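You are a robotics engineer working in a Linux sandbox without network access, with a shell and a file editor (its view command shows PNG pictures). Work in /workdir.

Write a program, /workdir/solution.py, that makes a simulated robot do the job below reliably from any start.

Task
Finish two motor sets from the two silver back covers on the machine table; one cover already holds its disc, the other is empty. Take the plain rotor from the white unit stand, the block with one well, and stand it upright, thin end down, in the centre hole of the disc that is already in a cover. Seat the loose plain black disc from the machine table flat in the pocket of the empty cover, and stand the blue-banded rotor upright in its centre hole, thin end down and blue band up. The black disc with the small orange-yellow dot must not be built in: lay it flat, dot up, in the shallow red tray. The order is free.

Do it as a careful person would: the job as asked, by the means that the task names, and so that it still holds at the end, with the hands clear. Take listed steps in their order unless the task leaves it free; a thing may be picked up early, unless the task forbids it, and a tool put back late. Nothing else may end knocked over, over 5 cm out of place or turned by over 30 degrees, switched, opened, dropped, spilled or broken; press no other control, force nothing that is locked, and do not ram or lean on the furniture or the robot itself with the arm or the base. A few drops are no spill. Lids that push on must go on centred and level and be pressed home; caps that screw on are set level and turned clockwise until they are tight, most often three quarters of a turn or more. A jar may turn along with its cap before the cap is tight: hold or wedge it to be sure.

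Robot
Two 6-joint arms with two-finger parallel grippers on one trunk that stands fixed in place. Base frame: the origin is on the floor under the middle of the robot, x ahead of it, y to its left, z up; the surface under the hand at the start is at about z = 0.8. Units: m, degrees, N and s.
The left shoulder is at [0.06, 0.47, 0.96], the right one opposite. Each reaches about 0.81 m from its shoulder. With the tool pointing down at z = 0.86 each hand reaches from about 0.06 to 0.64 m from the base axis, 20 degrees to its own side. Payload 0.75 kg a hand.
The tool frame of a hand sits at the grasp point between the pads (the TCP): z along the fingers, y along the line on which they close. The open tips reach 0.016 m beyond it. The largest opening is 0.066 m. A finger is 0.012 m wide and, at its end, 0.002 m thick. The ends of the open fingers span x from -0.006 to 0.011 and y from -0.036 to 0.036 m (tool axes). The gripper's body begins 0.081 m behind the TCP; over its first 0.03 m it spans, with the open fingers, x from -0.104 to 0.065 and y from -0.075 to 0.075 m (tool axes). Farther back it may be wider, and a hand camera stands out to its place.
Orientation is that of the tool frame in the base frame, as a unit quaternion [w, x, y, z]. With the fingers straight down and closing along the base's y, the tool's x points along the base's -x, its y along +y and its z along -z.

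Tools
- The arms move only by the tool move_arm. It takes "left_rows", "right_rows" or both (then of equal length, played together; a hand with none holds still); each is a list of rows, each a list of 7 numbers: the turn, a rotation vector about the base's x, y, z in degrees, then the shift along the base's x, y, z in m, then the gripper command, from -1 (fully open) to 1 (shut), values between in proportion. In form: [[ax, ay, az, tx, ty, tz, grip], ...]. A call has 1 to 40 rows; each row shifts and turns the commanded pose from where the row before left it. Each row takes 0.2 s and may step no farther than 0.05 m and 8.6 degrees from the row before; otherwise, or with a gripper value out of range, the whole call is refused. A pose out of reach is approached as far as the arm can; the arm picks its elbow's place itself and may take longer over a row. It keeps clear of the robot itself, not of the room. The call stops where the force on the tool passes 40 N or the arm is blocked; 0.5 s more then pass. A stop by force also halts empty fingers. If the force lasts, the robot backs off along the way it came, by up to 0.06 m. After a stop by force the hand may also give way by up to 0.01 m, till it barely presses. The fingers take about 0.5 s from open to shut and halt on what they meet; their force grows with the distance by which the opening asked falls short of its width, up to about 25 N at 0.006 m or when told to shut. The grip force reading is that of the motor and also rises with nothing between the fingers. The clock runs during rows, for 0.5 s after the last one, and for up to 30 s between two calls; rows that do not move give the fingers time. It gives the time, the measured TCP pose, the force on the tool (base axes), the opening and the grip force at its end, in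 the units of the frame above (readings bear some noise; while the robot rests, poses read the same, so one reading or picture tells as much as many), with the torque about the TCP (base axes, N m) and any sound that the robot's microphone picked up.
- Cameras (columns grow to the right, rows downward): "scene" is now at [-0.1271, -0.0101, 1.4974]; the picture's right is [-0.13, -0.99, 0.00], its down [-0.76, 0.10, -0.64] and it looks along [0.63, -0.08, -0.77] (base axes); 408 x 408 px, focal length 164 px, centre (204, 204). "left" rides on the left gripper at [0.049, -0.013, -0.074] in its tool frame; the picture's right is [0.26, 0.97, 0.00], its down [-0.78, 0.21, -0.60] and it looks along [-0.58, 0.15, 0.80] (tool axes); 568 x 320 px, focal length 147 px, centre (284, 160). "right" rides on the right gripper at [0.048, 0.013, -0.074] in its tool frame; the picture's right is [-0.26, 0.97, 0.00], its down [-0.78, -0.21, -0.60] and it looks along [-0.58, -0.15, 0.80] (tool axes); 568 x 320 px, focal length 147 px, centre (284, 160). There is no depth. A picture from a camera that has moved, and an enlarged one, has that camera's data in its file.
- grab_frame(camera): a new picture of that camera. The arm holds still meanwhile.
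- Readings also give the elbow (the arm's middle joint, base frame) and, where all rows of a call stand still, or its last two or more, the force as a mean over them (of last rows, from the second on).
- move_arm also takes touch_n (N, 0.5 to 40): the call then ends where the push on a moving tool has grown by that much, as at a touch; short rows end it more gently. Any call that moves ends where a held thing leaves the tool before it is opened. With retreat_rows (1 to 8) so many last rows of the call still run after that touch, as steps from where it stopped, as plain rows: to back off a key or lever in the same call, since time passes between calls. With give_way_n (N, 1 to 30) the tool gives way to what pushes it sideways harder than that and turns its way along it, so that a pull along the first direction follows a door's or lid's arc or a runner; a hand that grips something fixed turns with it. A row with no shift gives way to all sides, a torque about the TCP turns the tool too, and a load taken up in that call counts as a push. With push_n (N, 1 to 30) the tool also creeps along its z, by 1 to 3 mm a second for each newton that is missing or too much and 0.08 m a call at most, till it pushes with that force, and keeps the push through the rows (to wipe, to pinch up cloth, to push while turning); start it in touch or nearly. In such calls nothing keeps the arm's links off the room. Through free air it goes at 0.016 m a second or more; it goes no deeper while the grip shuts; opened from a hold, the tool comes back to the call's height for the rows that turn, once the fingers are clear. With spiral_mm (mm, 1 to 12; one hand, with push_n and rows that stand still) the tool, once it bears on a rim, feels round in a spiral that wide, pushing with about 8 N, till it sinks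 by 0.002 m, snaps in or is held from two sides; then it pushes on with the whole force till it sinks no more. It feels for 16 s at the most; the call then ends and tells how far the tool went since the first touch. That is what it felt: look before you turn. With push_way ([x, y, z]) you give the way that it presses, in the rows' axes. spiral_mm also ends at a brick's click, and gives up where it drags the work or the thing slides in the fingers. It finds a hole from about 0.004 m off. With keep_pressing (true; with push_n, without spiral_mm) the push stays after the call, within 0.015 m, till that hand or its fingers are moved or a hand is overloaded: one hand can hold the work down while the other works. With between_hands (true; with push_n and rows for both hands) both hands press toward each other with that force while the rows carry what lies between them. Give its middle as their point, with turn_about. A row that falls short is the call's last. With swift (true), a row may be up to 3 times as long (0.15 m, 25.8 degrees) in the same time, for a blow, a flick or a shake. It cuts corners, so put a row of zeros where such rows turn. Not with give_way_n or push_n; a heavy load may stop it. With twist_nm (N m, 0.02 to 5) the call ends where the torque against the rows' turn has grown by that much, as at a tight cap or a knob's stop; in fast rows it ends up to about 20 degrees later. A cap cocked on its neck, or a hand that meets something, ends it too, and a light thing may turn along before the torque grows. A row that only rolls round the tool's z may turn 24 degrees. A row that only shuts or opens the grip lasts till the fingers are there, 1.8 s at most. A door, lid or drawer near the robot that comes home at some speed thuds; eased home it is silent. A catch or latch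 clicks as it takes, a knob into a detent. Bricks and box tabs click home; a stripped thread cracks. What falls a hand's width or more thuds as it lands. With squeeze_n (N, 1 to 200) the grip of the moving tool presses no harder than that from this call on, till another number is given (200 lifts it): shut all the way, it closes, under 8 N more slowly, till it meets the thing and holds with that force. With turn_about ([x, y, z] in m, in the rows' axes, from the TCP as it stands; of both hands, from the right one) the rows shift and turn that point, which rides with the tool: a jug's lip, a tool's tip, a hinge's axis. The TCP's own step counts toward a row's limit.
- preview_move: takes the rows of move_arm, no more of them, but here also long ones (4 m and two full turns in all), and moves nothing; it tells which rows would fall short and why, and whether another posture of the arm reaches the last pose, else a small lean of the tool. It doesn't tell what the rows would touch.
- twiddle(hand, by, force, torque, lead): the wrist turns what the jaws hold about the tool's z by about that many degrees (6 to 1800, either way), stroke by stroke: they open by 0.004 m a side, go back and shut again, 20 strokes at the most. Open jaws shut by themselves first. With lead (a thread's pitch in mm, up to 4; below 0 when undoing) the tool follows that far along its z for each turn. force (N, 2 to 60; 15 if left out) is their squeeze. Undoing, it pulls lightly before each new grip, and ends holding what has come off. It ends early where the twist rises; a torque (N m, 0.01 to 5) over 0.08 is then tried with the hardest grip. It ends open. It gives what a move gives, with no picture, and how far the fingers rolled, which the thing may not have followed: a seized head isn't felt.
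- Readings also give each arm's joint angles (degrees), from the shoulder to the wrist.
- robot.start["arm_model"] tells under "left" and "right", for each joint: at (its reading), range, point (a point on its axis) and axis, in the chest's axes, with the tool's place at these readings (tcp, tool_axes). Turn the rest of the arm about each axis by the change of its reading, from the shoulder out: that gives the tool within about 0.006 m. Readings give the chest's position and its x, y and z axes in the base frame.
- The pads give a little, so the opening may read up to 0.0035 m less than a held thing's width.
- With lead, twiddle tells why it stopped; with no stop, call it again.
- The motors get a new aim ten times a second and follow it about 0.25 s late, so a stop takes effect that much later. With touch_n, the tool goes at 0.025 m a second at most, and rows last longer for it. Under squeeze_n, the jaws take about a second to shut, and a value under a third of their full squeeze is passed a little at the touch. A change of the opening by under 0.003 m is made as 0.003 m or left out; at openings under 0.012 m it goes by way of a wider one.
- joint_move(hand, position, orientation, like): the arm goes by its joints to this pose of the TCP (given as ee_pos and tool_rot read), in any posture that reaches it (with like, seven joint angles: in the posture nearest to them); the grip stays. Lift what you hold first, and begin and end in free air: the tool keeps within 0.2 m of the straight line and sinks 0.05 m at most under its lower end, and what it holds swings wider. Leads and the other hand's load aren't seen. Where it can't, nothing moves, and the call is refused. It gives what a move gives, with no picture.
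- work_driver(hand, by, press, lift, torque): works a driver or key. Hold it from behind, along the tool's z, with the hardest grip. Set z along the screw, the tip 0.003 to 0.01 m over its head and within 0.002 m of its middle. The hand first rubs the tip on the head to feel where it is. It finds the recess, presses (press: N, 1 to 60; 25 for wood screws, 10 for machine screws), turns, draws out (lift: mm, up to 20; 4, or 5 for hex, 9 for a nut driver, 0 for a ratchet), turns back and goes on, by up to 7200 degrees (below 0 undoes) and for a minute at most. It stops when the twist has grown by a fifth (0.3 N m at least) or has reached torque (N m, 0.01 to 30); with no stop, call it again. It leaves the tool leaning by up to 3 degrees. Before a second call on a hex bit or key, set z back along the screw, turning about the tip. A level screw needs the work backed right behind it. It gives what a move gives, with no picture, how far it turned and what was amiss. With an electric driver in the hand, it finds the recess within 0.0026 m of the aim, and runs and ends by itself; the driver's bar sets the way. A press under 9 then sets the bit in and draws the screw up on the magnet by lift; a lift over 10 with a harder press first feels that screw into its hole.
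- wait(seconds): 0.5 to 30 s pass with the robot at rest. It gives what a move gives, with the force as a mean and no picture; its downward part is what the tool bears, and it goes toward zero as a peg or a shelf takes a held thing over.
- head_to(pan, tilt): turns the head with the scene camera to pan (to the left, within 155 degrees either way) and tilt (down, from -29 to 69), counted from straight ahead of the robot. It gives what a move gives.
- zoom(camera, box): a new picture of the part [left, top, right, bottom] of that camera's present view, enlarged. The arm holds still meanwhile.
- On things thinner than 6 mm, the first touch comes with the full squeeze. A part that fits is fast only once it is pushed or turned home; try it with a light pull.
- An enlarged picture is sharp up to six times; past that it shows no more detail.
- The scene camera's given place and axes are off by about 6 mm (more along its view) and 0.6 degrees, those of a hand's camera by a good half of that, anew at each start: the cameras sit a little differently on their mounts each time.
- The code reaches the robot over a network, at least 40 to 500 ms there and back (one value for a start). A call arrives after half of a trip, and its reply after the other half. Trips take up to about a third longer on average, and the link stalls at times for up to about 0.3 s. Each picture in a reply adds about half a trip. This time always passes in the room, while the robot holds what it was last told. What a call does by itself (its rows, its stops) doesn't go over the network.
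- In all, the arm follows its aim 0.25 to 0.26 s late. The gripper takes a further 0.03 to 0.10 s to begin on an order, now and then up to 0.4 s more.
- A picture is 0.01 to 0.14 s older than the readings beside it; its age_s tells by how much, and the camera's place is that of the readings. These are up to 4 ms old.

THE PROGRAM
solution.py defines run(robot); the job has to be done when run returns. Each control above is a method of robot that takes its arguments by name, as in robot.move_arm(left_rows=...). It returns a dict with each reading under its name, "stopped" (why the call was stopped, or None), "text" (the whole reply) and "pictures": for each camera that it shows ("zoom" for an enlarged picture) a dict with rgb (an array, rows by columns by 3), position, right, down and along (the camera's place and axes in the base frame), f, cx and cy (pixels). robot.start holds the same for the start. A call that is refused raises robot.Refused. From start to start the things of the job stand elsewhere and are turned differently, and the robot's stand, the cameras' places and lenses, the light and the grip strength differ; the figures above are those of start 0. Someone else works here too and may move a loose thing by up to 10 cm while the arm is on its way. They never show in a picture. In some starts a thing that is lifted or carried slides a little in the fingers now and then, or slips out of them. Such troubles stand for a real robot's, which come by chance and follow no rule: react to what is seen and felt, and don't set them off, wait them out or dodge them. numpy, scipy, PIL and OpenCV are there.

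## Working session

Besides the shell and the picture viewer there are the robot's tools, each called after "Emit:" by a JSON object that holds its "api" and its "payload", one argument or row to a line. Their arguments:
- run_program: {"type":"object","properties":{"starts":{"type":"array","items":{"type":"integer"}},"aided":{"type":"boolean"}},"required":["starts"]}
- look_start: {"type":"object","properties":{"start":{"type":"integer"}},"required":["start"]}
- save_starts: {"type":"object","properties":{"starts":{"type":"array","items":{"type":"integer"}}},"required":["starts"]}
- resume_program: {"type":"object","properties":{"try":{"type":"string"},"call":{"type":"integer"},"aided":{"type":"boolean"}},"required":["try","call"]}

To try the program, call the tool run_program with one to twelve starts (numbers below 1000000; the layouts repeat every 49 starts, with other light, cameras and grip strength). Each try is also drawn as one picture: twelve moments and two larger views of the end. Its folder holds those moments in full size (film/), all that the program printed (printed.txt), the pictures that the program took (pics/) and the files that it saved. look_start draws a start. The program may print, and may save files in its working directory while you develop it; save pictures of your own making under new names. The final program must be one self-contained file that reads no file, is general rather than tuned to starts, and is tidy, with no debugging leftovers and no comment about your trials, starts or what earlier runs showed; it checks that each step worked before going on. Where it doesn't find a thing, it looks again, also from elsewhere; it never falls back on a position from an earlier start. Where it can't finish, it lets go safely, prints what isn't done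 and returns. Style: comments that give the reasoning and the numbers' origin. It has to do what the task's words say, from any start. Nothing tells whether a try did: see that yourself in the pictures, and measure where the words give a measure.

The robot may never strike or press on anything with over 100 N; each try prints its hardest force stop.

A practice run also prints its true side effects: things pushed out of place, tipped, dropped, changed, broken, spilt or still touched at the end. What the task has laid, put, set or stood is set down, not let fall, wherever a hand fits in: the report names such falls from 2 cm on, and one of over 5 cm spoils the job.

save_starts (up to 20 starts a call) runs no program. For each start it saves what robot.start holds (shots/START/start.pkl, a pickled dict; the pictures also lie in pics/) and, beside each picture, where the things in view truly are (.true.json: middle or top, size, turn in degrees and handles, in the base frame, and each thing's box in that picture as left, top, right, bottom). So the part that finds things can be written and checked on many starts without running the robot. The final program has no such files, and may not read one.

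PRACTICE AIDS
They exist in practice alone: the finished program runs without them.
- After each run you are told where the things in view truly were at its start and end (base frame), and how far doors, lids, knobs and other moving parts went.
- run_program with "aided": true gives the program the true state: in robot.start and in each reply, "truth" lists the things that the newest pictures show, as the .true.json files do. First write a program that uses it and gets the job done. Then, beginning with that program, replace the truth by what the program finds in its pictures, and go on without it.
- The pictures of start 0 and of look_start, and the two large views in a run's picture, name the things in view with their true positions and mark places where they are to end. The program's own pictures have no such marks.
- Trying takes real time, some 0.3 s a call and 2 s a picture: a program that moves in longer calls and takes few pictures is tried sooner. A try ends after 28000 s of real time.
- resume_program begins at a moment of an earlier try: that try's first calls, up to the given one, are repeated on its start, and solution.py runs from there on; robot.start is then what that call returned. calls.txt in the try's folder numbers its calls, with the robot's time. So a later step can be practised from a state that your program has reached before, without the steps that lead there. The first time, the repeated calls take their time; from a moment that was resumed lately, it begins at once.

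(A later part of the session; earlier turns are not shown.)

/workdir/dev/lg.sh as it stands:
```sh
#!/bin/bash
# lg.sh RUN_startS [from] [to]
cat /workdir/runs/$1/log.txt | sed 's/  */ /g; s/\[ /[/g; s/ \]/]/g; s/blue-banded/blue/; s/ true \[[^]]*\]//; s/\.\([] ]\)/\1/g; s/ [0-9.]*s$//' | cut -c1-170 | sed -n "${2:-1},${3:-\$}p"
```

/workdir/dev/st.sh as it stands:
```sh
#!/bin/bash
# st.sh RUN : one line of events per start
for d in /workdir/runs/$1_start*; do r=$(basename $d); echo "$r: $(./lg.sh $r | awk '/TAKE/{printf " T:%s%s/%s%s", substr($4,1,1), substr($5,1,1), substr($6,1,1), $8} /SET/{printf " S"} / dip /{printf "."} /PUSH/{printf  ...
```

Emit:
{"api": "run_program", "payload": {
  "starts": [80,98,100,101,102,103,104,106,107,108],
  "aided": true
}}

```text
start 80: the program ran to its end; ended at 378 s after 226 calls; force stops 0; side effects: none; picture: runs/046_start80/film.png
truly, at the start (base frame, m): rotor middle [0.477, 0.065, 0.912], turned -90.0 degrees; inertia disc bore top [0.415, 0.23, 0.798], turned -102.0 degrees; inertia disc middle [0.33, -0.213, 0.804], turned 174.0 degrees; back cover pocket top [0.476, -0.158, 0.813], turned -90.0 degrees; blue banded rotor middle [0.455, -0.252, 0.82], turned -90.0 degrees; inertia disc bore top [0.33, -0.213, 0.785], turned -3.0 degrees; test disc middle [0.34, 0.119, 0.806], turned -151.0 degrees; red reject tray top [0.679, -0.245, 0.803], turned -116.0 degrees; white unit stand middle [0.477, 0.065, 0.834], turned -90.0 degrees; inertia disc middle [0.415, 0.23, 0.817], turned -90.0 degrees; back cover middle [0.415, 0.23, 0.812], turned -90.0 degrees; green rack middle [0.595, 0.01, 0.811], turned -90.0 degrees; red emergency stop middle [0.615, 0.195, 0.858], slid to 0.0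 (shut 0.0, open 0.008); press power switch middle [0.576, 0.25, 0.844], turned to 90.0 degrees (shut 0.0, open 90.0); back cover middle [0.476, -0.158, 0.812], turned -88.0 degrees; bench scale middle [0.41, -0.45, 0.809], turned -90.0 degrees
truly, at the end (base frame, m): rotor middle [0.417, 0.23, 0.88], turned -104.0 degrees; inertia disc bore top [0.417, 0.23, 0.798], turned -102.0 degrees; inertia disc middle [0.477, -0.159, 0.817], turned -157.0 degrees; back cover pocket top [0.478, -0.159, 0.813], turned -89.0 degrees; blue banded rotor middle [0.478, -0.158, 0.88], turned 81.0 degrees; inertia disc bore top [0.477, -0.159, 0.798], turned 26.0 degrees; test disc middle [0.666, -0.265, 0.81], turned 133.0 degrees; red reject tray top [0.679, -0.245, 0.803], turned -117.0 degrees; bench scale tare button middle [0.324, -0.505, 0.819], slid to -0.0 (shut 0.0, open 0.002); bench scale middle [0.41, -0.45, 0.809], turned -90.0 degrees; gauge measure button middle [0.345, -0.668, 0.842], slid to -0.0 (shut 0.0, open 0.004); inertia disc middle [0.417, 0.23, 0.817], turned -90.0 degrees; back cover middle [0.416, 0.23, 0.812], turned -90.0 degrees; gauge probe middle [0.4, -0.744, 0.955], slid to -0.0 (shut 0.0, open 0.06); arbor press ram middle [0.66, -0.45, 1.123], slid to 0.0 (shut 0.0, open 0.039); press power switch middle [0.576, 0.25, 0.844], turned to 90.0 degrees (shut 0.0, open 90.0)
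truly, parts that move: red emergency stop slides from 0 (shut) to 8 (open) mm: 0 at the start, 0 to 0 on the way, 0 at the end; press power switch turns from 0 (shut) to 90 (open) degrees: 90 at the start, 90 to 90 on the way, 90 at the end; bench scale tare button slides from 0 (shut) to 2 (open) mm: -0 at the start, -0 to -0 on the way, -0 at the end; gauge measure button slides from 0 (shut) to 4 (open) mm: -0 at the start, -0 to -0 on the way, -0 at the end; gauge probe slides from 0 (shut) to 60 (open) mm: -0 at the start, -0 to -0 on the way, -0 at the end; arbor press ram slides from 0 (shut) to 39 (open) mm: 0 at the start, 0 to 0 on the way, 0 at the end; index button slides from 0 (shut) to 4 (open) mm: -0 at the start, -0 to -0 on the way, -0 at the end; back button slides from 0 (shut) to 4 (open) mm: -0 at the start, -0 to -0 on the way, -0 at the end
the right camera does not show the dotted disc where it should be
the dotted disc is not in the fingers, which read 0 mm

start 98: the program ran to its end; ended at 364 s after 197 calls; force stops 0; side effects: none; picture: runs/046_start98/film.png
truly, at the start (base frame, m): rotor middle [0.477, 0.065, 0.912], turned -90.0 degrees; inertia disc bore top [0.415, 0.23, 0.798], turned -102.0 degrees; inertia disc middle [0.358, -0.09, 0.804], turned -128.0 degrees; back cover pocket top [0.466, -0.138, 0.813], turned -85.0 degrees; blue banded rotor middle [0.455, -0.253, 0.82], turned -90.0 degrees; inertia disc bore top [0.358, -0.09, 0.785], turned 55.0 degrees; test disc middle [0.353, 0.067, 0.806], turned 76.0 degrees; red reject tray top [0.658, -0.267, 0.803], turned 90.0 degrees; back cover middle [0.466, -0.138, 0.812], turned -83.0 degrees; white unit stand middle [0.477, 0.065,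 0.834], turned -90.0 degrees; inertia disc middle [0.415, 0.23, 0.817], turned -90.0 degrees; bench scale middle [0.41, -0.45, 0.809], turned -90.0 degrees; back cover middle [0.415, 0.23, 0.812], turned -90.0 degrees; red reject tray middle [0.658, -0.267, 0.815], turned 90.0 degrees; bench scale tare button middle [0.324, -0.505, 0.819], slid to -0.0 (shut 0.0, open 0.002); green rack middle [0.595, 0.01, 0.811], turned -90.0 degrees
truly, at the end (base frame, m): rotor middle [0.416, 0.229, 0.88], turned 164.0 degrees; inertia disc bore top [0.415, 0.229, 0.798], turned -102.0 degrees; inertia disc middle [0.466, -0.137, 0.817], turned -135.0 degrees; back cover pocket top [0.466, -0.137, 0.813], turned -85.0 degrees; blue banded rotor middle [0.466, -0.137, 0.88], turned 82.0 degrees; inertia disc bore top [0.466, -0.137, 0.798], turned 48.0 degrees; test disc middle [0.678, -0.244, 0.81], turned 75.0 degrees; red reject tray top [0.658, -0.267, 0.803], turned 90.0 degrees; bench scale tare button middle [0.324, -0.505, 0.819], slid to -0.0 (shut 0.0, open 0.002); bench scale middle [0.41, -0.45, 0.809], turned -90.0 degrees; gauge measure button middle [0.345, -0.668, 0.842], slid to -0.0 (shut 0.0, open 0.004); inertia disc middle [0.415, 0.229, 0.817], turned -90.0 degrees; back cover middle [0.415, 0.229, 0.812], turned -90.0 degrees; gauge probe middle [0.4, -0.744, 0.955], slid to -0.0 (shut 0.0, open 0.06); arbor press ram middle [0.66, -0.45, 1.123], slid to 0.0 (shut 0.0, open 0.039); press power switch middle [0.576, 0.25, 0.844], turned to 90.0 degrees (shut 0.0, open 90.0)
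truly, parts that move: bench scale tare button slides from 0 (shut) to 2 (open) mm: -0 at the start, -0 to -0 on the way, -0 at the end; gauge measure button slides from 0 (shut) to 4 (open) mm: -0 at the start, -0 to -0 on the way, -0 at the end; arbor press ram slides from 0 (shut) to 39 (open) mm: 0 at the start, 0 to 0 on the way, 0 at the end; press power switch turns from 0 (shut) to 90 (open) degrees: 90 at the start, 90 to 90 on the way, 90 at the end; arbor press lever turns from 0 (shut) to 90 (open) degrees: -0 at the start, -0 to -0 on the way, -0 at the end; index button slides from 0 (shut) to 4 (open) mm: -0 at the start, -0 to -0 on the way, -0 at the end; back button slides from 0 (shut) to 4 (open) mm: -0 at the start, -0 to -0 on the way, -0 at the end; press button slides from 0 (shut) to 4 (open) mm: -0 at the start, -0 to -0 on the way, -0 at the end
the right camera does not show the dotted disc where it should be

start 100: the program ran to its end; ended at 355 s after 208 calls; force stops 0; side effects: none; picture: runs/046_start100/film.png
truly, at the start (base frame, m): rotor middle [0.527, 0.015, 0.912], turned -90.0 degrees; inertia disc bore top [0.465, 0.18, 0.798], turned -102.0 degrees; inertia disc middle [0.361, -0.124, 0.804], turned -177.0 degrees; back cover pocket top [0.493, -0.156, 0.813], turned -45.0 degrees; blue banded rotor middle [0.505, -0.302, 0.82], turned -90.0 degrees; inertia disc bore top [0.361, -0.124, 0.785], turned 6.0 degrees; test disc middle [0.386, 0.077, 0.806], turned -63.0 degrees; red reject tray top [0.76, -0.339, 0.803], turned -2.0 degrees; inertia disc middle [0.465, 0.18, 0.817], turned -90.0 degrees; back cover middle [0.465, 0.18, 0.812], turned -90.0 degrees; white unit stand middle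 [0.527, 0.015, 0.834], turned -90.0 degrees; back cover middle [0.493, -0.156, 0.812], turned -43.0 degrees; press power switch middle [0.626, 0.2, 0.844], turned to 90.0 degrees (shut 0.0, open 90.0); red emergency stop middle [0.665, 0.145, 0.858], slid to 0.0 (shut 0.0, open 0.008); counter reset button middle [0.622, 0.25, 0.839], slid to -0.0 (shut 0.0, open 0.004); green rack middle [0.645, -0.04, 0.811], turned -90.0 degrees
truly, at the end (base frame, m): rotor middle [0.464, 0.179, 0.88], turned -106.0 degrees; inertia disc bore top [0.464, 0.18, 0.798], turned -102.0 degrees; inertia disc middle [0.494, -0.156, 0.817], turned -177.0 degrees; back cover pocket top [0.494, -0.156, 0.813], turned -45.0 degrees; blue banded rotor middle [0.495, -0.156, 0.88], turned 33.0 degrees; inertia disc bore top [0.494, -0.156, 0.798], turned 6.0 degrees; test disc middle [0.737, -0.34, 0.81], turned -137.0 degrees; red reject tray top [0.767, -0.34, 0.803], turned 0.0 degrees; bench scale tare button middle [0.374, -0.555, 0.819], slid to -0.0 (shut 0.0, open 0.002); bench scale middle [0.46, -0.5, 0.809], turned -90.0 degrees; gauge measure button middle [0.395, -0.718, 0.842], slid to -0.0 (shut 0.0, open 0.004); inertia disc middle [0.464, 0.18, 0.817], turned -90.0 degrees; back cover middle [0.465, 0.18, 0.812], turned -90.0 degrees; press button middle [0.622, 0.3, 0.839], slid to -0.0 (shut 0.0, open 0.004); counter reset button middle [0.622, 0.25, 0.839], slid to -0.0 (shut 0.0, open 0.004); arbor press ram middle [0.71, -0.5, 1.123], slid to 0.0 (shut 0.0, open 0.039)
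truly, parts that move: press power switch turns from 0 (shut) to 90 (open) degrees: 90 at the start, 90 to 90 on the way, 90 at the end; red emergency stop slides from 0 (shut) to 8 (open) mm: 0 at the start, 0 to 0 on the way, 0 at the end; counter reset button slides from 0 (shut) to 4 (open) mm: -0 at the start, -0 to -0 on the way, -0 at the end; bench scale tare button slides from 0 (shut) to 2 (open) mm: -0 at the start, -0 to -0 on the way, -0 at the end; gauge measure button slides from 0 (shut) to 4 (open) mm: -0 at the start, -0 to -0 on the way, -0 at the end; press button slides from 0 (shut) to 4 (open) mm: -0 at the start, -0 to -0 on the way, -0 at the end; gauge probe slides from 0 (shut) to 60 (open) mm: -0 at the start, -0 to -0 on the way, -0 at the end; arbor press ram slides from 0 (shut) to 39 (open) mm: 0 at the start, 0 to 0 on the way, 0 at the end
the right camera does not show the blue-banded rotor where it should be

start 101: the program ran to its end; ended at 244 s after 155 calls; force stops 0; side effects: none; picture: runs/046_start101/film.png
truly, at the start (base frame, m): rotor middle [0.477, 0.015, 0.912], turned -90.0 degrees; inertia disc bore top [0.415, 0.18, 0.798], turned -102.0 degrees; inertia disc middle [0.307, -0.188, 0.804], turned 151.0 degrees; back cover pocket top [0.446, -0.104, 0.813], turned -78.0 degrees; blue banded rotor middle [0.455, -0.302, 0.82], turned -90.0 degrees; inertia disc bore top [0.307, -0.188, 0.785], turned -26.0 degrees; test disc middle [0.305, 0.024, 0.806], turned 13.0 degrees; red reject tray top [0.646, -0.343, 0.803], turned 179.0 degrees; bench scale middle [0.41, -0.5, 0.809], turned -90.0 degrees; bench scale tare button middle [0.324, -0.555, 0.819], slid to -0.0 (shut 0.0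, open 0.002); arbor press ram middle [0.66, -0.5, 1.123], slid to 0.0 (shut 0.0, open 0.039); back cover middle [0.446, -0.104, 0.812], turned -76.0 degrees; top drawer middle [0.436, 0.576, 0.637], slid to 0.0 (shut 0.0, open 0.34); red reject tray middle [0.646, -0.343, 0.815], turned 179.0 degrees; arbor press lever middle [0.666, -0.545, 1.228], turned to -0.0 degrees (shut 0.0, open 90.0); white unit stand middle [0.477, 0.015, 0.834], turned -90.0 degrees
truly, at the end (base frame, m): rotor middle [0.414, 0.18, 0.88], turned -167.0 degrees; inertia disc bore top [0.415, 0.18, 0.798], turned -103.0 degrees; inertia disc middle [0.447, -0.103, 0.817], turned 148.0 degrees; back cover pocket top [0.447, -0.103, 0.813], turned -78.0 degrees; blue banded rotor middle [0.448, -0.103, 0.88], turned 83.0 degrees; inertia disc bore top [0.447, -0.103, 0.798], turned -29.0 degrees; test disc middle [0.622, -0.342, 0.81], turned -38.0 degrees; red reject tray top [0.646, -0.343, 0.803], turned 179.0 degrees; bench scale tare button middle [0.324, -0.555, 0.819], slid to -0.0 (shut 0.0, open 0.002); bench scale middle [0.41, -0.5, 0.809], turned -90.0 degrees; gauge measure button middle [0.345, -0.718, 0.842], slid to -0.0 (shut 0.0, open 0.004); arbor press ram middle [0.66, -0.5, 1.123], slid to 0.0 (shut 0.0, open 0.039); inertia disc middle [0.415, 0.18, 0.817], turned -91.0 degrees; back cover middle [0.415, 0.18, 0.812], turned -90.0 degrees; gauge probe middle [0.4, -0.794, 0.955], slid to -0.0 (shut 0.0, open 0.06); press power switch middle [0.576, 0.2, 0.844], turned to 90.0 degrees (shut 0.0, open 90.0)
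truly, parts that move: bench scale tare button slides from 0 (shut) to 2 (open) mm: -0 at the start, -0 to -0 on the way, -0 at the end; arbor press ram slides from 0 (shut) to 39 (open) mm: 0 at the start, 0 to 0 on the way, 0 at the end; top drawer slides from 0 (shut) to 340 (open) mm: 0 at the start, 0 to 0 on the way, 0 at the end; arbor press lever turns from 0 (shut) to 90 (open) degrees: -0 at the start, -0 to -0 on the way, -0 at the end; gauge measure button slides from 0 (shut) to 4 (open) mm: -0 at the start, -0 to -0 on the way, -0 at the end; gauge probe slides from 0 (shut) to 60 (open) mm: -0 at the start, -0 to -0 on the way, -0 at the end; index button slides from 0 (shut) to 4 (open) mm: -0 at the start, -0 to -0 on the way, -0 at the end; back button slides from 0 (shut) to 4 (open) mm: -0 at the start, -0 to -0 on the way, -0 at the end

start 102: the program ran to its end; ended at 280 s after 174 calls; force stops 0; side effects: none; picture: runs/046_start102/film.png
truly, at the start (base frame, m): rotor middle [0.477, 0.065, 0.912], turned -90.0 degrees; inertia disc bore top [0.415, 0.23, 0.798], turned -102.0 degrees; inertia disc middle [0.341, -0.171, 0.804], turned 126.0 degrees; back cover pocket top [0.479, -0.053, 0.813], turned 0.0 degrees; blue banded rotor middle [0.455, -0.252, 0.82], turned -90.0 degrees; inertia disc bore top [0.341, -0.171, 0.785], turned -51.0 degrees; test disc middle [0.337, -0.071, 0.806], turned 155.0 degrees; red reject tray top [0.709, -0.223, 0.803], turned -32.0 degrees; back cover middle [0.479, -0.053, 0.812], turned 3.0 degrees; white unit stand middle [0.477, 0.065, 0.834], turned -90.0 degrees; bench scale middle [0.41, -0.45, 0.809], turned -90.0 degrees; top drawer middle [0.436, 0.626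, 0.637], slid to 0.0 (shut 0.0, open 0.34); bench scale tare button middle [0.324, -0.505, 0.819], slid to -0.0 (shut 0.0, open 0.002); green rack middle [0.595, 0.01, 0.811], turned -90.0 degrees; arbor press ram middle [0.66, -0.45, 1.123], slid to 0.0 (shut 0.0, open 0.039)
truly, at the end (base frame, m): rotor middle [0.415, 0.229, 0.88], turned -106.0 degrees; inertia disc bore top [0.415, 0.23, 0.798], turned -102.0 degrees; inertia disc middle [0.478, -0.051, 0.817], turned 81.0 degrees; back cover pocket top [0.478, -0.051, 0.813], turned 0.0 degrees; blue banded rotor middle [0.479, -0.05, 0.88], turned 84.0 degrees; inertia disc bore top [0.478, -0.051, 0.798], turned -96.0 degrees; test disc middle [0.694, -0.244, 0.81], turned -84.0 degrees; red reject tray top [0.709, -0.223, 0.803], turned -32.0 degrees; bench scale tare button middle [0.324, -0.505, 0.819], slid to -0.0 (shut 0.0, open 0.002); bench scale middle [0.41, -0.45, 0.809], turned -90.0 degrees; gauge measure button middle [0.345, -0.668, 0.842], slid to -0.0 (shut 0.0, open 0.004); inertia disc middle [0.415, 0.23, 0.817], turned -90.0 degrees; gauge probe middle [0.4, -0.744, 0.955], slid to -0.0 (shut 0.0, open 0.06); back cover middle [0.415, 0.23, 0.812], turned -90.0 degrees; arbor press ram middle [0.66, -0.45, 1.123], slid to 0.0 (shut 0.0, open 0.039); press power switch middle [0.576, 0.25, 0.844], turned to 90.0 degrees (shut 0.0, open 90.0)
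truly, parts that move: top drawer slides from 0 (shut) to 340 (open) mm: 0 at the start, 0 to 0 on the way, 0 at the end; bench scale tare button slides from 0 (shut) to 2 (open) mm: -0 at the start, -0 to -0 on the way, -0 at the end; arbor press ram slides from 0 (shut) to 39 (open) mm: 0 at the start, 0 to 0 on the way, 0 at the end; gauge measure button slides from 0 (shut) to 4 (open) mm: -0 at the start, -0 to -0 on the way, -0 at the end; gauge probe slides from 0 (shut) to 60 (open) mm: -0 at the start, -0 to -0 on the way, -0 at the end; arbor press lever turns from 0 (shut) to 90 (open) degrees: -0 at the start, -0 to -0 on the way, -0 at the end; gauge air valve turns from 0 (shut) to 90 (open) degrees: 0 at the start, 0 to 0 on the way, 0 at the end; press power switch turns from 0 (shut) to 90 (open) degrees: 90 at the start, 90 to 90 on the way, 90 at the end
the right camera does not show the dotted disc where it should be

start 103: the program ran to its end; ended at 334 s after 189 calls; force stops 0; side effects: none; picture: runs/046_start103/film.png
truly, at the start (base frame, m): rotor middle [0.527, 0.015, 0.912], turned -90.0 degrees; inertia disc bore top [0.465, 0.18, 0.798], turned -102.0 degrees; inertia disc middle [0.352, -0.256, 0.804], turned -44.0 degrees; back cover pocket top [0.52, -0.155, 0.813], turned 84.0 degrees; blue banded rotor middle [0.505, -0.302, 0.82], turned -90.0 degrees; inertia disc bore top [0.352, -0.256, 0.785], turned 139.0 degrees; test disc middle [0.419, -0.114, 0.806], turned -130.0 degrees; red reject tray top [0.72, -0.264, 0.803], turned 16.0 degrees; top drawer middle [0.486, 0.576, 0.637], slid to 0.0 (shut 0.0, open 0.34); back cover middle [0.52, -0.155, 0.812], turned 86.0 degrees; white unit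 stand middle [0.527, 0.015, 0.834], turned -90.0 degrees
truly, at the end (base frame, m): rotor middle [0.465, 0.18, 0.88], turned -106.0 degrees; inertia disc bore top [0.465, 0.18, 0.798], turned -102.0 degrees; inertia disc middle [0.52, -0.155, 0.817], turned -42.0 degrees; back cover pocket top [0.52, -0.155, 0.813], turned 84.0 degrees; blue banded rotor middle [0.52, -0.155, 0.88], turned 69.0 degrees; inertia disc bore top [0.52, -0.155, 0.798], turned 141.0 degrees; test disc middle [0.694, -0.269, 0.81], turned -54.0 degrees; red reject tray top [0.72, -0.264, 0.803], turned 16.0 degrees; bench scale tare button middle [0.374, -0.555, 0.819], slid to -0.0 (shut 0.0, open 0.002); bench scale middle [0.46, -0.5, 0.809], turned -90.0 degrees; gauge measure button middle [0.395, -0.718, 0.842], slid to -0.0 (shut 0.0, open 0.004); inertia disc middle [0.465, 0.18, 0.817], turned -90.0 degrees; back cover middle [0.465, 0.18, 0.812], turned -90.0 degrees; arbor press ram middle [0.71, -0.5, 1.123], slid to 0.0 (shut 0.0, open 0.039); back cover middle [0.52, -0.155, 0.812], turned 86.0 degrees; arbor press lever middle [0.716, -0.545, 1.228], turned to -0.0 degrees (shut 0.0, open 90.0)
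truly, parts that move: top drawer slides from 0 (shut) to 340 (open) mm: 0 at the start, 0 to 0 on the way, 0 at the end; arbor press ram slides from 0 (shut) to 39 (open) mm: 0 at the start, 0 to 0 on the way, 0 at the end; arbor press lever turns from 0 (shut) to 90 (open) degrees: -0 at the start, -0 to -0 on the way, -0 at the end; bench scale tare button slides from 0 (shut) to 2 (open) mm: -0 at the start, -0 to -0 on the way, -0 at the end; index button slides from 0 (shut) to 4 (open) mm: -0 at the start, -0 to -0 on the way, -0 at the end; back button slides from 0 (shut) to 4 (open) mm: -0 at the start, -0 to -0 on the way, -0 at the end; press button slides from 0 (shut) to 4 (open) mm: -0 at the start, -0 to -0 on the way, -0 at the end; counter reset button slides from 0 (shut) to 4 (open) mm: -0 at the start, -0 to -0 on the way, -0 at the end
the right arm stopped: stopped in row 6 (right hand): the held thing left the tool; the commanded pose is now the measured one
the blue-banded rotor is not in the fingers, which read 0 mm

start 104: the program ran to its end; ended at 252 s after 150 calls; force stops 0; side effects: none; picture: runs/046_start104/film.png
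truly, at the start (base frame, m): rotor middle [0.477, 0.065, 0.912], turned -90.0 degrees; inertia disc bore top [0.415, 0.23, 0.798], turned -102.0 degrees; inertia disc middle [0.33, -0.059, 0.804], turned 14.0 degrees; back cover pocket top [0.453, -0.163, 0.813], turned 14.0 degrees; blue banded rotor middle [0.455, -0.253, 0.82], turned -90.0 degrees; inertia disc bore top [0.33, -0.059, 0.785], turned -163.0 degrees; test disc middle [0.328, 0.056, 0.806], turned -58.0 degrees; red reject tray top [0.687, -0.192, 0.803], turned 2.0 degrees; back cover middle [0.453, -0.163, 0.812], turned 16.0 degrees; index button middle [0.572, 0.45, 0.839], slid to -0.0 (shut 0.0, open 0.004); top drawer middle [0.436, 0.626, 0.637], slid to 0.0 (shut 0.0, open 0.34); white unit stand middle [0.477, 0.065, 0.834], turned -90.0 degrees; bench scale middle [0.41, -0.45, 0.809], turned -90.0 degrees; bench scale tare button middle [0.324, -0.505, 0.819], slid to -0.0 (shut 0.0, open 0.002); arbor press ram middle [0.66, -0.45, 1.123], slid to 0.0 (shut 0.0, open 0.039)
truly, at the end (base frame, m): rotor middle [0.417, 0.23, 0.88], turned -106.0 degrees; inertia disc bore top [0.416, 0.229, 0.798], turned -102.0 degrees; inertia disc middle [0.451, -0.165, 0.817], turned 5.0 degrees; back cover pocket top [0.451, -0.166, 0.813], turned 19.0 degrees; blue banded rotor middle [0.451, -0.165, 0.88], turned 85.0 degrees; inertia disc bore top [0.451, -0.165, 0.798], turned -172.0 degrees; test disc middle [0.662, -0.194, 0.81], turned -108.0 degrees; red reject tray top [0.687, -0.192, 0.803], turned 2.0 degrees; bench scale tare button middle [0.324, -0.505, 0.819], slid to -0.0 (shut 0.0, open 0.002); bench scale middle [0.41, -0.45, 0.809], turned -90.0 degrees; gauge measure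 button middle [0.345, -0.668, 0.842], slid to -0.0 (shut 0.0, open 0.004); inertia disc middle [0.416, 0.229, 0.817], turned -90.0 degrees; index button middle [0.572, 0.45, 0.839], slid to -0.0 (shut 0.0, open 0.004); gauge probe middle [0.4, -0.744, 0.955], slid to -0.0 (shut 0.0, open 0.06); back cover middle [0.416, 0.23, 0.812], turned -90.0 degrees; arbor press ram middle [0.66, -0.45, 1.123], slid to 0.0 (shut 0.0, open 0.039)
truly, parts that move: index button slides from 0 (shut) to 4 (open) mm: -0 at the start, -0 to -0 on the way, -0 at the end; top drawer slides from 0 (shut) to 340 (open) mm: 0 at the start, 0 to 0 on the way, 0 at the end; bench scale tare button slides from 0 (shut) to 2 (open) mm: -0 at the start, -0 to -0 on the way, -0 at the end; arbor press ram slides from 0 (shut) to 39 (open) mm: 0 at the start, 0 to 0 on the way, 0 at the end; gauge measure button slides from 0 (shut) to 4 (open) mm: -0 at the start, -0 to -0 on the way, -0 at the end; gauge probe slides from 0 (shut) to 60 (open) mm: -0 at the start, -0 to -0 on the way, -0 at the end; back button slides from 0 (shut) to 4 (open) mm: -0 at the start, -0 to -0 on the way, -0 at the end; red emergency stop slides from 0 (shut) to 8 (open) mm: 0 at the start, 0 to 0 on the way, 0 at the end

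start 106: the program ran to its end; ended at 313 s after 183 calls; force stops 0; side effects: none; picture: runs/046_start106/film.png
truly, at the start (base frame, m): rotor middle [0.477, 0.065, 0.912], turned -90.0 degrees; inertia disc bore top [0.415, 0.23, 0.798], turned -102.0 degrees; inertia disc middle [0.346, -0.162, 0.804], turned 164.0 degrees; back cover pocket top [0.469, -0.136, 0.813], turned -131.0 degrees; blue banded rotor middle [0.455, -0.252, 0.82], turned -90.0 degrees; inertia disc bore top [0.346, -0.162, 0.785], turned -13.0 degrees; test disc middle [0.306, 0.079, 0.806], turned -41.0 degrees; red reject tray top [0.643, -0.229, 0.803], turned 86.0 degrees; back cover middle [0.469, -0.136, 0.812], turned -129.0 degrees; bench scale middle [0.41, -0.45, 0.809], turned -90.0 degrees; white unit stand middle [0.477, 0.065, 0.834], turned -90.0 degrees; red reject tray middle [0.643, -0.229, 0.815], turned 86.0 degrees; bench scale tare button middle [0.324, -0.505, 0.819], slid to -0.0 (shut 0.0, open 0.002); green rack middle [0.595, 0.01, 0.811], turned -90.0 degrees; arbor press ram middle [0.66, -0.45, 1.123], slid to 0.0 (shut 0.0, open 0.039); top drawer middle [0.436, 0.626, 0.637], slid to 0.0 (shut 0.0, open 0.34)
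truly, at the end (base frame, m): rotor middle [0.414, 0.229, 0.88], turned -109.0 degrees; inertia disc bore top [0.413, 0.23, 0.798], turned -102.0 degrees; inertia disc middle [0.47, -0.136, 0.817], turned 149.0 degrees; back cover pocket top [0.469, -0.136, 0.813], turned -131.0 degrees; blue banded rotor middle [0.47, -0.135, 0.88], turned 83.0 degrees; inertia disc bore top [0.47, -0.136, 0.798], turned -28.0 degrees; test disc middle [0.618, -0.229, 0.81], turned -87.0 degrees; red reject tray top [0.643, -0.229, 0.803], turned 86.0 degrees; bench scale tare button middle [0.324, -0.505, 0.819], slid to -0.0 (shut 0.0, open 0.002); bench scale middle [0.41, -0.45, 0.809], turned -90.0 degrees; gauge measure button middle [0.345, -0.668, 0.842], slid to -0.0 (shut 0.0, open 0.004); inertia disc middle [0.413, 0.23, 0.817], turned -90.0 degrees; gauge probe middle [0.4, -0.744, 0.955], slid to -0.0 (shut 0.0, open 0.06); back cover middle [0.414, 0.23, 0.812], turned -90.0 degrees; arbor press ram middle [0.66, -0.45, 1.123], slid to 0.0 (shut 0.0, open 0.039); arbor press lever middle [0.666, -0.495, 1.228], turned to -0.0 degrees (shut 0.0, open 90.0)
truly, parts that move: bench scale tare button slides from 0 (shut) to 2 (open) mm: -0 at the start, -0 to -0 on the way, -0 at the end; arbor press ram slides from 0 (shut) to 39 (open) mm: 0 at the start, 0 to 0 on the way, 0 at the end; top drawer slides from 0 (shut) to 340 (open) mm: 0 at the start, 0 to 0 on the way, 0 at the end; gauge measure button slides from 0 (shut) to 4 (open) mm: -0 at the start, -0 to -0 on the way, -0 at the end; gauge probe slides from 0 (shut) to 60 (open) mm: -0 at the start, -0 to -0 on the way, -0 at the end; arbor press lever turns from 0 (shut) to 90 (open) degrees: -0 at the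 start, -0 to -0 on the way, -0 at the end; index button slides from 0 (shut) to 4 (open) mm: -0 at the start, -0 to -0 on the way, -0 at the end; back button slides from 0 (shut) to 4 (open) mm: -0 at the start, -0 to -0 on the way, -0 at the end
the right camera does not show the dotted disc where it should be

start 107: the program ran to its end; ended at 336 s after 164 calls; force stops 0; side effects: none; picture: runs/046_start107/film.png
truly, at the start (base frame, m): rotor middle [0.477, 0.065, 0.912], turned -90.0 degrees; inertia disc bore top [0.415, 0.23, 0.798], turned -102.0 degrees; inertia disc middle [0.308, -0.199, 0.804], turned 55.0 degrees; back cover pocket top [0.442, -0.096, 0.813], turned -82.0 degrees; blue banded rotor middle [0.455, -0.253, 0.82], turned -90.0 degrees; inertia disc bore top [0.308, -0.199, 0.785], turned -122.0 degrees; test disc middle [0.333, 0.06, 0.806], turned 46.0 degrees; red reject tray top [0.732, -0.225, 0.803], turned 103.0 degrees; index button middle [0.572, 0.45, 0.839], slid to -0.0 (shut 0.0, open 0.004); back cover middle [0.442, -0.096, 0.812], turned -80.0 degrees; bench scale middle [0.41, -0.45, 0.809], turned -90.0 degrees; top drawer middle [0.436, 0.626, 0.637], slid to 0.0 (shut 0.0, open 0.34); bench scale tare button middle [0.324, -0.505, 0.819], slid to -0.0 (shut 0.0, open 0.002); arbor press ram middle [0.66, -0.45, 1.123], slid to 0.0 (shut 0.0, open 0.039); arbor press lever middle [0.666, -0.495, 1.228], turned to -0.0 degrees (shut 0.0, open 90.0); white unit stand middle [0.477, 0.065, 0.834], turned -90.0 degrees
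truly, at the end (base frame, m): rotor middle [0.415, 0.229, 0.88], turned 174.0 degrees; inertia disc bore top [0.415, 0.23, 0.798], turned -101.0 degrees; inertia disc middle [0.444, -0.097, 0.817], turned 55.0 degrees; back cover pocket top [0.444, -0.097, 0.813], turned -82.0 degrees; blue banded rotor middle [0.444, -0.096, 0.88], turned 84.0 degrees; inertia disc bore top [0.444, -0.097, 0.798], turned -122.0 degrees; test disc middle [0.715, -0.252, 0.81], turned 31.0 degrees; red reject tray top [0.732, -0.225, 0.803], turned 103.0 degrees; bench scale tare button middle [0.324, -0.505, 0.819], slid to -0.0 (shut 0.0, open 0.002); bench scale middle [0.41, -0.45, 0.809], turned -90.0 degrees; gauge measure button middle [0.345, -0.668, 0.842], slid to -0.0 (shut 0.0, open 0.004); index button middle [0.572, 0.45, 0.839], slid to -0.0 (shut 0.0, open 0.004); inertia disc middle [0.415, 0.23, 0.817], turned -89.0 degrees; gauge probe middle [0.4, -0.744, 0.955], slid to -0.0 (shut 0.0, open 0.06); back cover middle [0.415, 0.23, 0.812], turned -90.0 degrees; arbor press ram middle [0.66, -0.45, 1.123], slid to 0.0 (shut 0.0, open 0.039)
truly, parts that move: index button slides from 0 (shut) to 4 (open) mm: -0 at the start, -0 to -0 on the way, -0 at the end; top drawer slides from 0 (shut) to 340 (open) mm: 0 at the start, 0 to 0 on the way, 0 at the end; bench scale tare button slides from 0 (shut) to 2 (open) mm: -0 at the start, -0 to -0 on the way, -0 at the end; arbor press ram slides from 0 (shut) to 39 (open) mm: 0 at the start, 0 to 0 on the way, 0 at the end; arbor press lever turns from 0 (shut) to 90 (open) degrees: -0 at the start, -0 to -0 on the way, -0 at the end; gauge measure button slides from 0 (shut) to 4 (open) mm: -0 at the start, -0 to -0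 on the way, -0 at the end; gauge probe slides from 0 (shut) to 60 (open) mm: -0 at the start, -0 to -0 on the way, -0 at the end; back button slides from 0 (shut) to 4 (open) mm: -0 at the start, -0 to -0 on the way, -0 at the end

start 108: the program ran to its end; ended at 257 s after 158 calls; force stops 0; side effects: none; picture: runs/046_start108/film.png
truly, at the start (base frame, m): rotor middle [0.477, 0.065, 0.912], turned -90.0 degrees; inertia disc bore top [0.415, 0.23, 0.798], turned -102.0 degrees; inertia disc middle [0.31, -0.106, 0.804], turned 155.0 degrees; back cover pocket top [0.431, -0.133, 0.813], turned 109.0 degrees; blue banded rotor middle [0.455, -0.253, 0.82], turned -90.0 degrees; inertia disc bore top [0.31, -0.106, 0.785], turned -22.0 degrees; test disc middle [0.317, 0.021, 0.806], turned -120.0 degrees; red reject tray top [0.714, -0.27, 0.803], turned -179.0 degrees; white unit stand middle [0.477, 0.065, 0.834], turned -90.0 degrees; inertia disc middle [0.415, 0.23, 0.817], turned -90.0 degrees; back cover middle [0.415, 0.23, 0.812], turned -90.0 degrees; back cover middle [0.431, -0.133, 0.812], turned 111.0 degrees; green rack middle [0.595, 0.01, 0.811], turned -90.0 degrees; red emergency stop middle [0.615, 0.195, 0.858], slid to 0.0 (shut 0.0, open 0.008); press power switch middle [0.576, 0.25, 0.844], turned to 90.0 degrees (shut 0.0, open 90.0); bench scale middle [0.41, -0.45, 0.809], turned -90.0 degrees
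truly, at the end (base frame, m): rotor middle [0.416, 0.229, 0.88], turned 179.0 degrees; inertia disc bore top [0.415, 0.23, 0.798], turned -102.0 degrees; inertia disc middle [0.429, -0.13, 0.817], turned 143.0 degrees; back cover pocket top [0.429, -0.13, 0.813], turned 109.0 degrees; blue banded rotor middle [0.43, -0.129, 0.88], turned 84.0 degrees; inertia disc bore top [0.429, -0.13, 0.798], turned -34.0 degrees; test disc middle [0.689, -0.271, 0.81], turned -139.0 degrees; red reject tray top [0.714, -0.27, 0.803], turned -179.0 degrees; bench scale tare button middle [0.324, -0.505, 0.819], slid to -0.0 (shut 0.0, open 0.002); bench scale middle [0.41, -0.45, 0.809], turned -90.0 degrees; gauge measure button middle [0.345, -0.668, 0.842], slid to -0.0 (shut 0.0, open 0.004); inertia disc middle [0.415, 0.23, 0.817], turned -90.0 degrees; gauge probe middle [0.4, -0.744, 0.955], slid to -0.0 (shut 0.0, open 0.06); back cover middle [0.415, 0.23, 0.812], turned -90.0 degrees; arbor press ram middle [0.66, -0.45, 1.123], slid to 0.0 (shut 0.0, open 0.039); press power switch middle [0.576, 0.25, 0.844], turned to 90.0 degrees (shut 0.0, open 90.0)
truly, parts that move: red emergency stop slides from 0 (shut) to 8 (open) mm: 0 at the start, 0 to 0 on the way, 0 at the end; press power switch turns from 0 (shut) to 90 (open) degrees: 90 at the start, 90 to 90 on the way, 90 at the end; bench scale tare button slides from 0 (shut) to 2 (open) mm: -0 at the start, -0 to -0 on the way, -0 at the end; gauge measure button slides from 0 (shut) to 4 (open) mm: -0 at the start, -0 to -0 on the way, -0 at the end; gauge probe slides from 0 (shut) to 60 (open) mm: -0 at the start, -0 to -0 on the way, -0 at the end; arbor press ram slides from 0 (shut) to 39 (open) mm: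 0 at the start, 0 to 0 on the way, 0 at the end; index button slides from 0 (shut) to 4 (open) mm: -0 at the start, -0 to -0 on the way, -0 at the end; back button slides from 0 (shut) to 4 (open) mm: -0 at the start, -0 to -0 on the way, -0 at the end
```

```bash
cd /workdir/dev; ./st.sh 046; for s in 80 98 100 102 106; do echo "== $s"; grep -B3 "PRINT the right camera" ../runs/046_start$s/log.txt | cut -c1-150; done; grep -B12 -A3 "PRINT the dotted disc is not" ../runs/046_start80/log.txt | cut -c1-150
```

```text
046_start100:  | T:pr/l50 S... T:pd/r15 S... T:dd/r35 S.. T:br/r65 ! | T:br/r90 ASIDEd T:br/r55 S... |
046_start101:  | T:pr/l50 S.. T:pd/r5 S. T:dd/r15 S. T:br/r60 Sd.. |
046_start102:  | T:pr/l50 S... T:pd/r15 S.. T:dd/r35 ! | T:dd/r35 S. T:br/r55 Sd.. |
046_start103:  | T:pr/l50 S.. T:pd/r5 S. T:dd/r35 S.. T:br/r60 Sd ! ! | T:br/r55 Sd.. |
046_start104:  | T:pr/l50 S.. T:pd/r15 S.. T:dd/r25 S. T:br/r55 Sd.. |
046_start106:  | T:pr/l50 S.... T:pd/r5 S. T:dd/r15 ! | T:dd/r15 S. T:br/r60 Sd.. |
046_start107:  | T:pr/l45 S.... T:pd/r5 S. T:dd/r35 S. T:br/r55 Sd... |
046_start108:  | T:pr/l45 S.. T:pd/r5 S. T:dd/r25 S. T:br/r55 Sd.. |
046_start80:  | T:pr/l50 S... T:pd/r5 S. T:dd/r25 ! | T:dd/r35 ! | T:dd/l5 ASIDE T:br/r60 Sd.. T:dd/r25 S. |
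046_start98:  | T:pr/l45 S.. T:pd/r15 S.. PUSH T:dd/r15 ! | T:dd/r35 S. T:br/r60 Sd.. |
== 80
 153.4 c93   line miss [-1.7  0.3 -3.4 -0.3  0.3] F [-5 -8 -2] over -1.6
 153.4 c94    v052 right dotted disc  FAIL f186 None err [-15.  -46.3  -0. ] tilt 0.0/0 true [0.358, 0.168, 0.806] 0.2s
 153.4 c95    v053 right dotted disc  FAIL f170 sup 0.14 n 14 sur 3.9 err [-15.  -46.3  -0. ] tilt 0.0/0 true [0.358, 0.168, 0.806] 0.3s
 153.4 c95  PRINT the right camera does not show the dotted disc where it should be
== 98
 215.1 c111  line miss [-0.1 -0.3  1.4 -0.2  0. ] F [ -8 -16  -3] over -1.9
 215.1 c112   v064 right dotted disc  FAIL f196 sup 0.15 n 16 sur 4.0 err [-27.2 -50.4  -0.2] tilt 0.0/0 true [0.375, 0.118, 0.806] 0.2s
 215.1 c113   v065 right dotted disc  FAIL f179 None err [-27.2 -50.4  -0.2] tilt 0.0/0 true [0.375, 0.118, 0.806] 0.3s
 215.1 c113 PRINT the right camera does not show the dotted disc where it should be
== 100
 206.3 c117  line miss [ 0.2 -0.4 -1.  -0.   0.2] F [-8 -3 -3] over -2.3
 206.3 c118   v062 right blue-banded rotor  FAIL f235 None err [-92.5  40.3  -0. ] tilt 90.0/90 true [0.607, -0.336, 0.82] 0.2s
 206.3 c119   v063 right blue-banded rotor  FAIL f175 sup 0.07 n 12 sur 3.4 err [-92.5  40.3  -0. ] tilt 90.0/90 true [0.607, -0.336, 0.82] 0.4s
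 206.3 c119 PRINT the right camera does not show the blue-banded rotor where it should be
== 102
 152.7 c89   line miss [-0.1  1.1  1.9  0.2 -0.1] F [ 0  2 -1] over -2.2
 152.7 c90    v048 right dotted disc  FAIL f197 None err [20.6 45.6 -0.3] tilt 0.1/0 true [0.318, -0.118, 0.806] 0.2s
 152.7 c91    v049 right dotted disc  FAIL f179 sup 0.15 n 14 sur 4.2 err [20.6 45.6 -0.3] tilt 0.1/0 true [0.318, -0.118, 0.806] 0.2s
 152.7 c91  PRINT the right camera does not show the dotted disc where it should be
== 106
 177.8 c96   line miss [ 0.   0.5 -2.  -0.2  0. ] F [ 6 16 -3] over -2.0
 177.8 c97    v048 right dotted disc  FAIL f195 None err [-44.5  82.9  -0.1] tilt 0.0/0 true [0.356, -0.005, 0.806] 0.2s
 177.8 c98    v049 right dotted disc  FAIL f179 None err [-44.5  82.9  -0.1] tilt 0.0/0 true [0.356, -0.005, 0.806] 0.3s
 177.8 c98  PRINT the right camera does not show the dotted disc where it should be
 184.1 c112   v064 right stand  ok f280 sup 0.63 n 41 sur 2.0 err [ 4.9  1.9 -0.1] tilt 0.2/0 true [0.477, 0.065, 0.834] 0.1s
 187.2 c113  line miss [-0.1 -0.3  2.5  0.   0. ] F [ -9 -20  -2] over -1.0
 187.2 c114   v065 right dotted disc  ok f183 sup 0.92 n 96 sur 1.8 err [ 3.5  2.4 -0. ] tilt 0.1/0 true [0.358, 0.168, 0.806] 0.2s
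 191.3 c115  line miss [-1.   0.2  0.4 -0.1  0. ] F [ -6 -14   0] over -1.0
 191.3 c116   v066 right dotted disc  ok f181 sup 0.93 n 97 sur 2.4 err [ 3.1  1.9 -0.1] tilt 0.1/0 true [0.358, 0.168, 0.806] 0.2s
 193.0 c117  edge miss [-0.6 -1.5 -1.5 -0.2 -0.5] F [ 3  8 -1]
 194.6 c118  edge miss [-0.4  2.3  3.2  0.8 -0.5] F [ 6 19  0]
 196.0 c119  edge miss [-0.9 -0.3 -1.2  0.3 -0.4] F [ -7 -17  -3]
 197.3 c120  edge miss [ 0.7  1.   3.3  0.6 -1.3] F [-3 -6 -2]
 198.7 c121  edge miss [-0.1  2.4  5.1  1.3  0.4] F [ -4 -12  -1]
 200.1 c122  edge miss [0.1 2.6 5.7 1.  0.1] F [ -9 -22  -1]
 201.5 c123  jaws 0 -> 0.0
 201.5 c123 PRINT the dotted disc is not in the fingers, which read 0 mm
 202.8 c124  jaws 14 -> 14.1
 209.4 c125  line miss [ 0.7 -0.3 -4.6 -0.6  0.4] F [ -4 -10  -6] over -1.4
 219.7 c127  travel right to [ 330. -440. 1040.] miss [ 1.1  1.   0.3 -0.1  0.1  0.1] q [  6.7 -16.1 110.6  -0.8  86.8   9. ] zero [-0.2  0.1  0.2  0.
```

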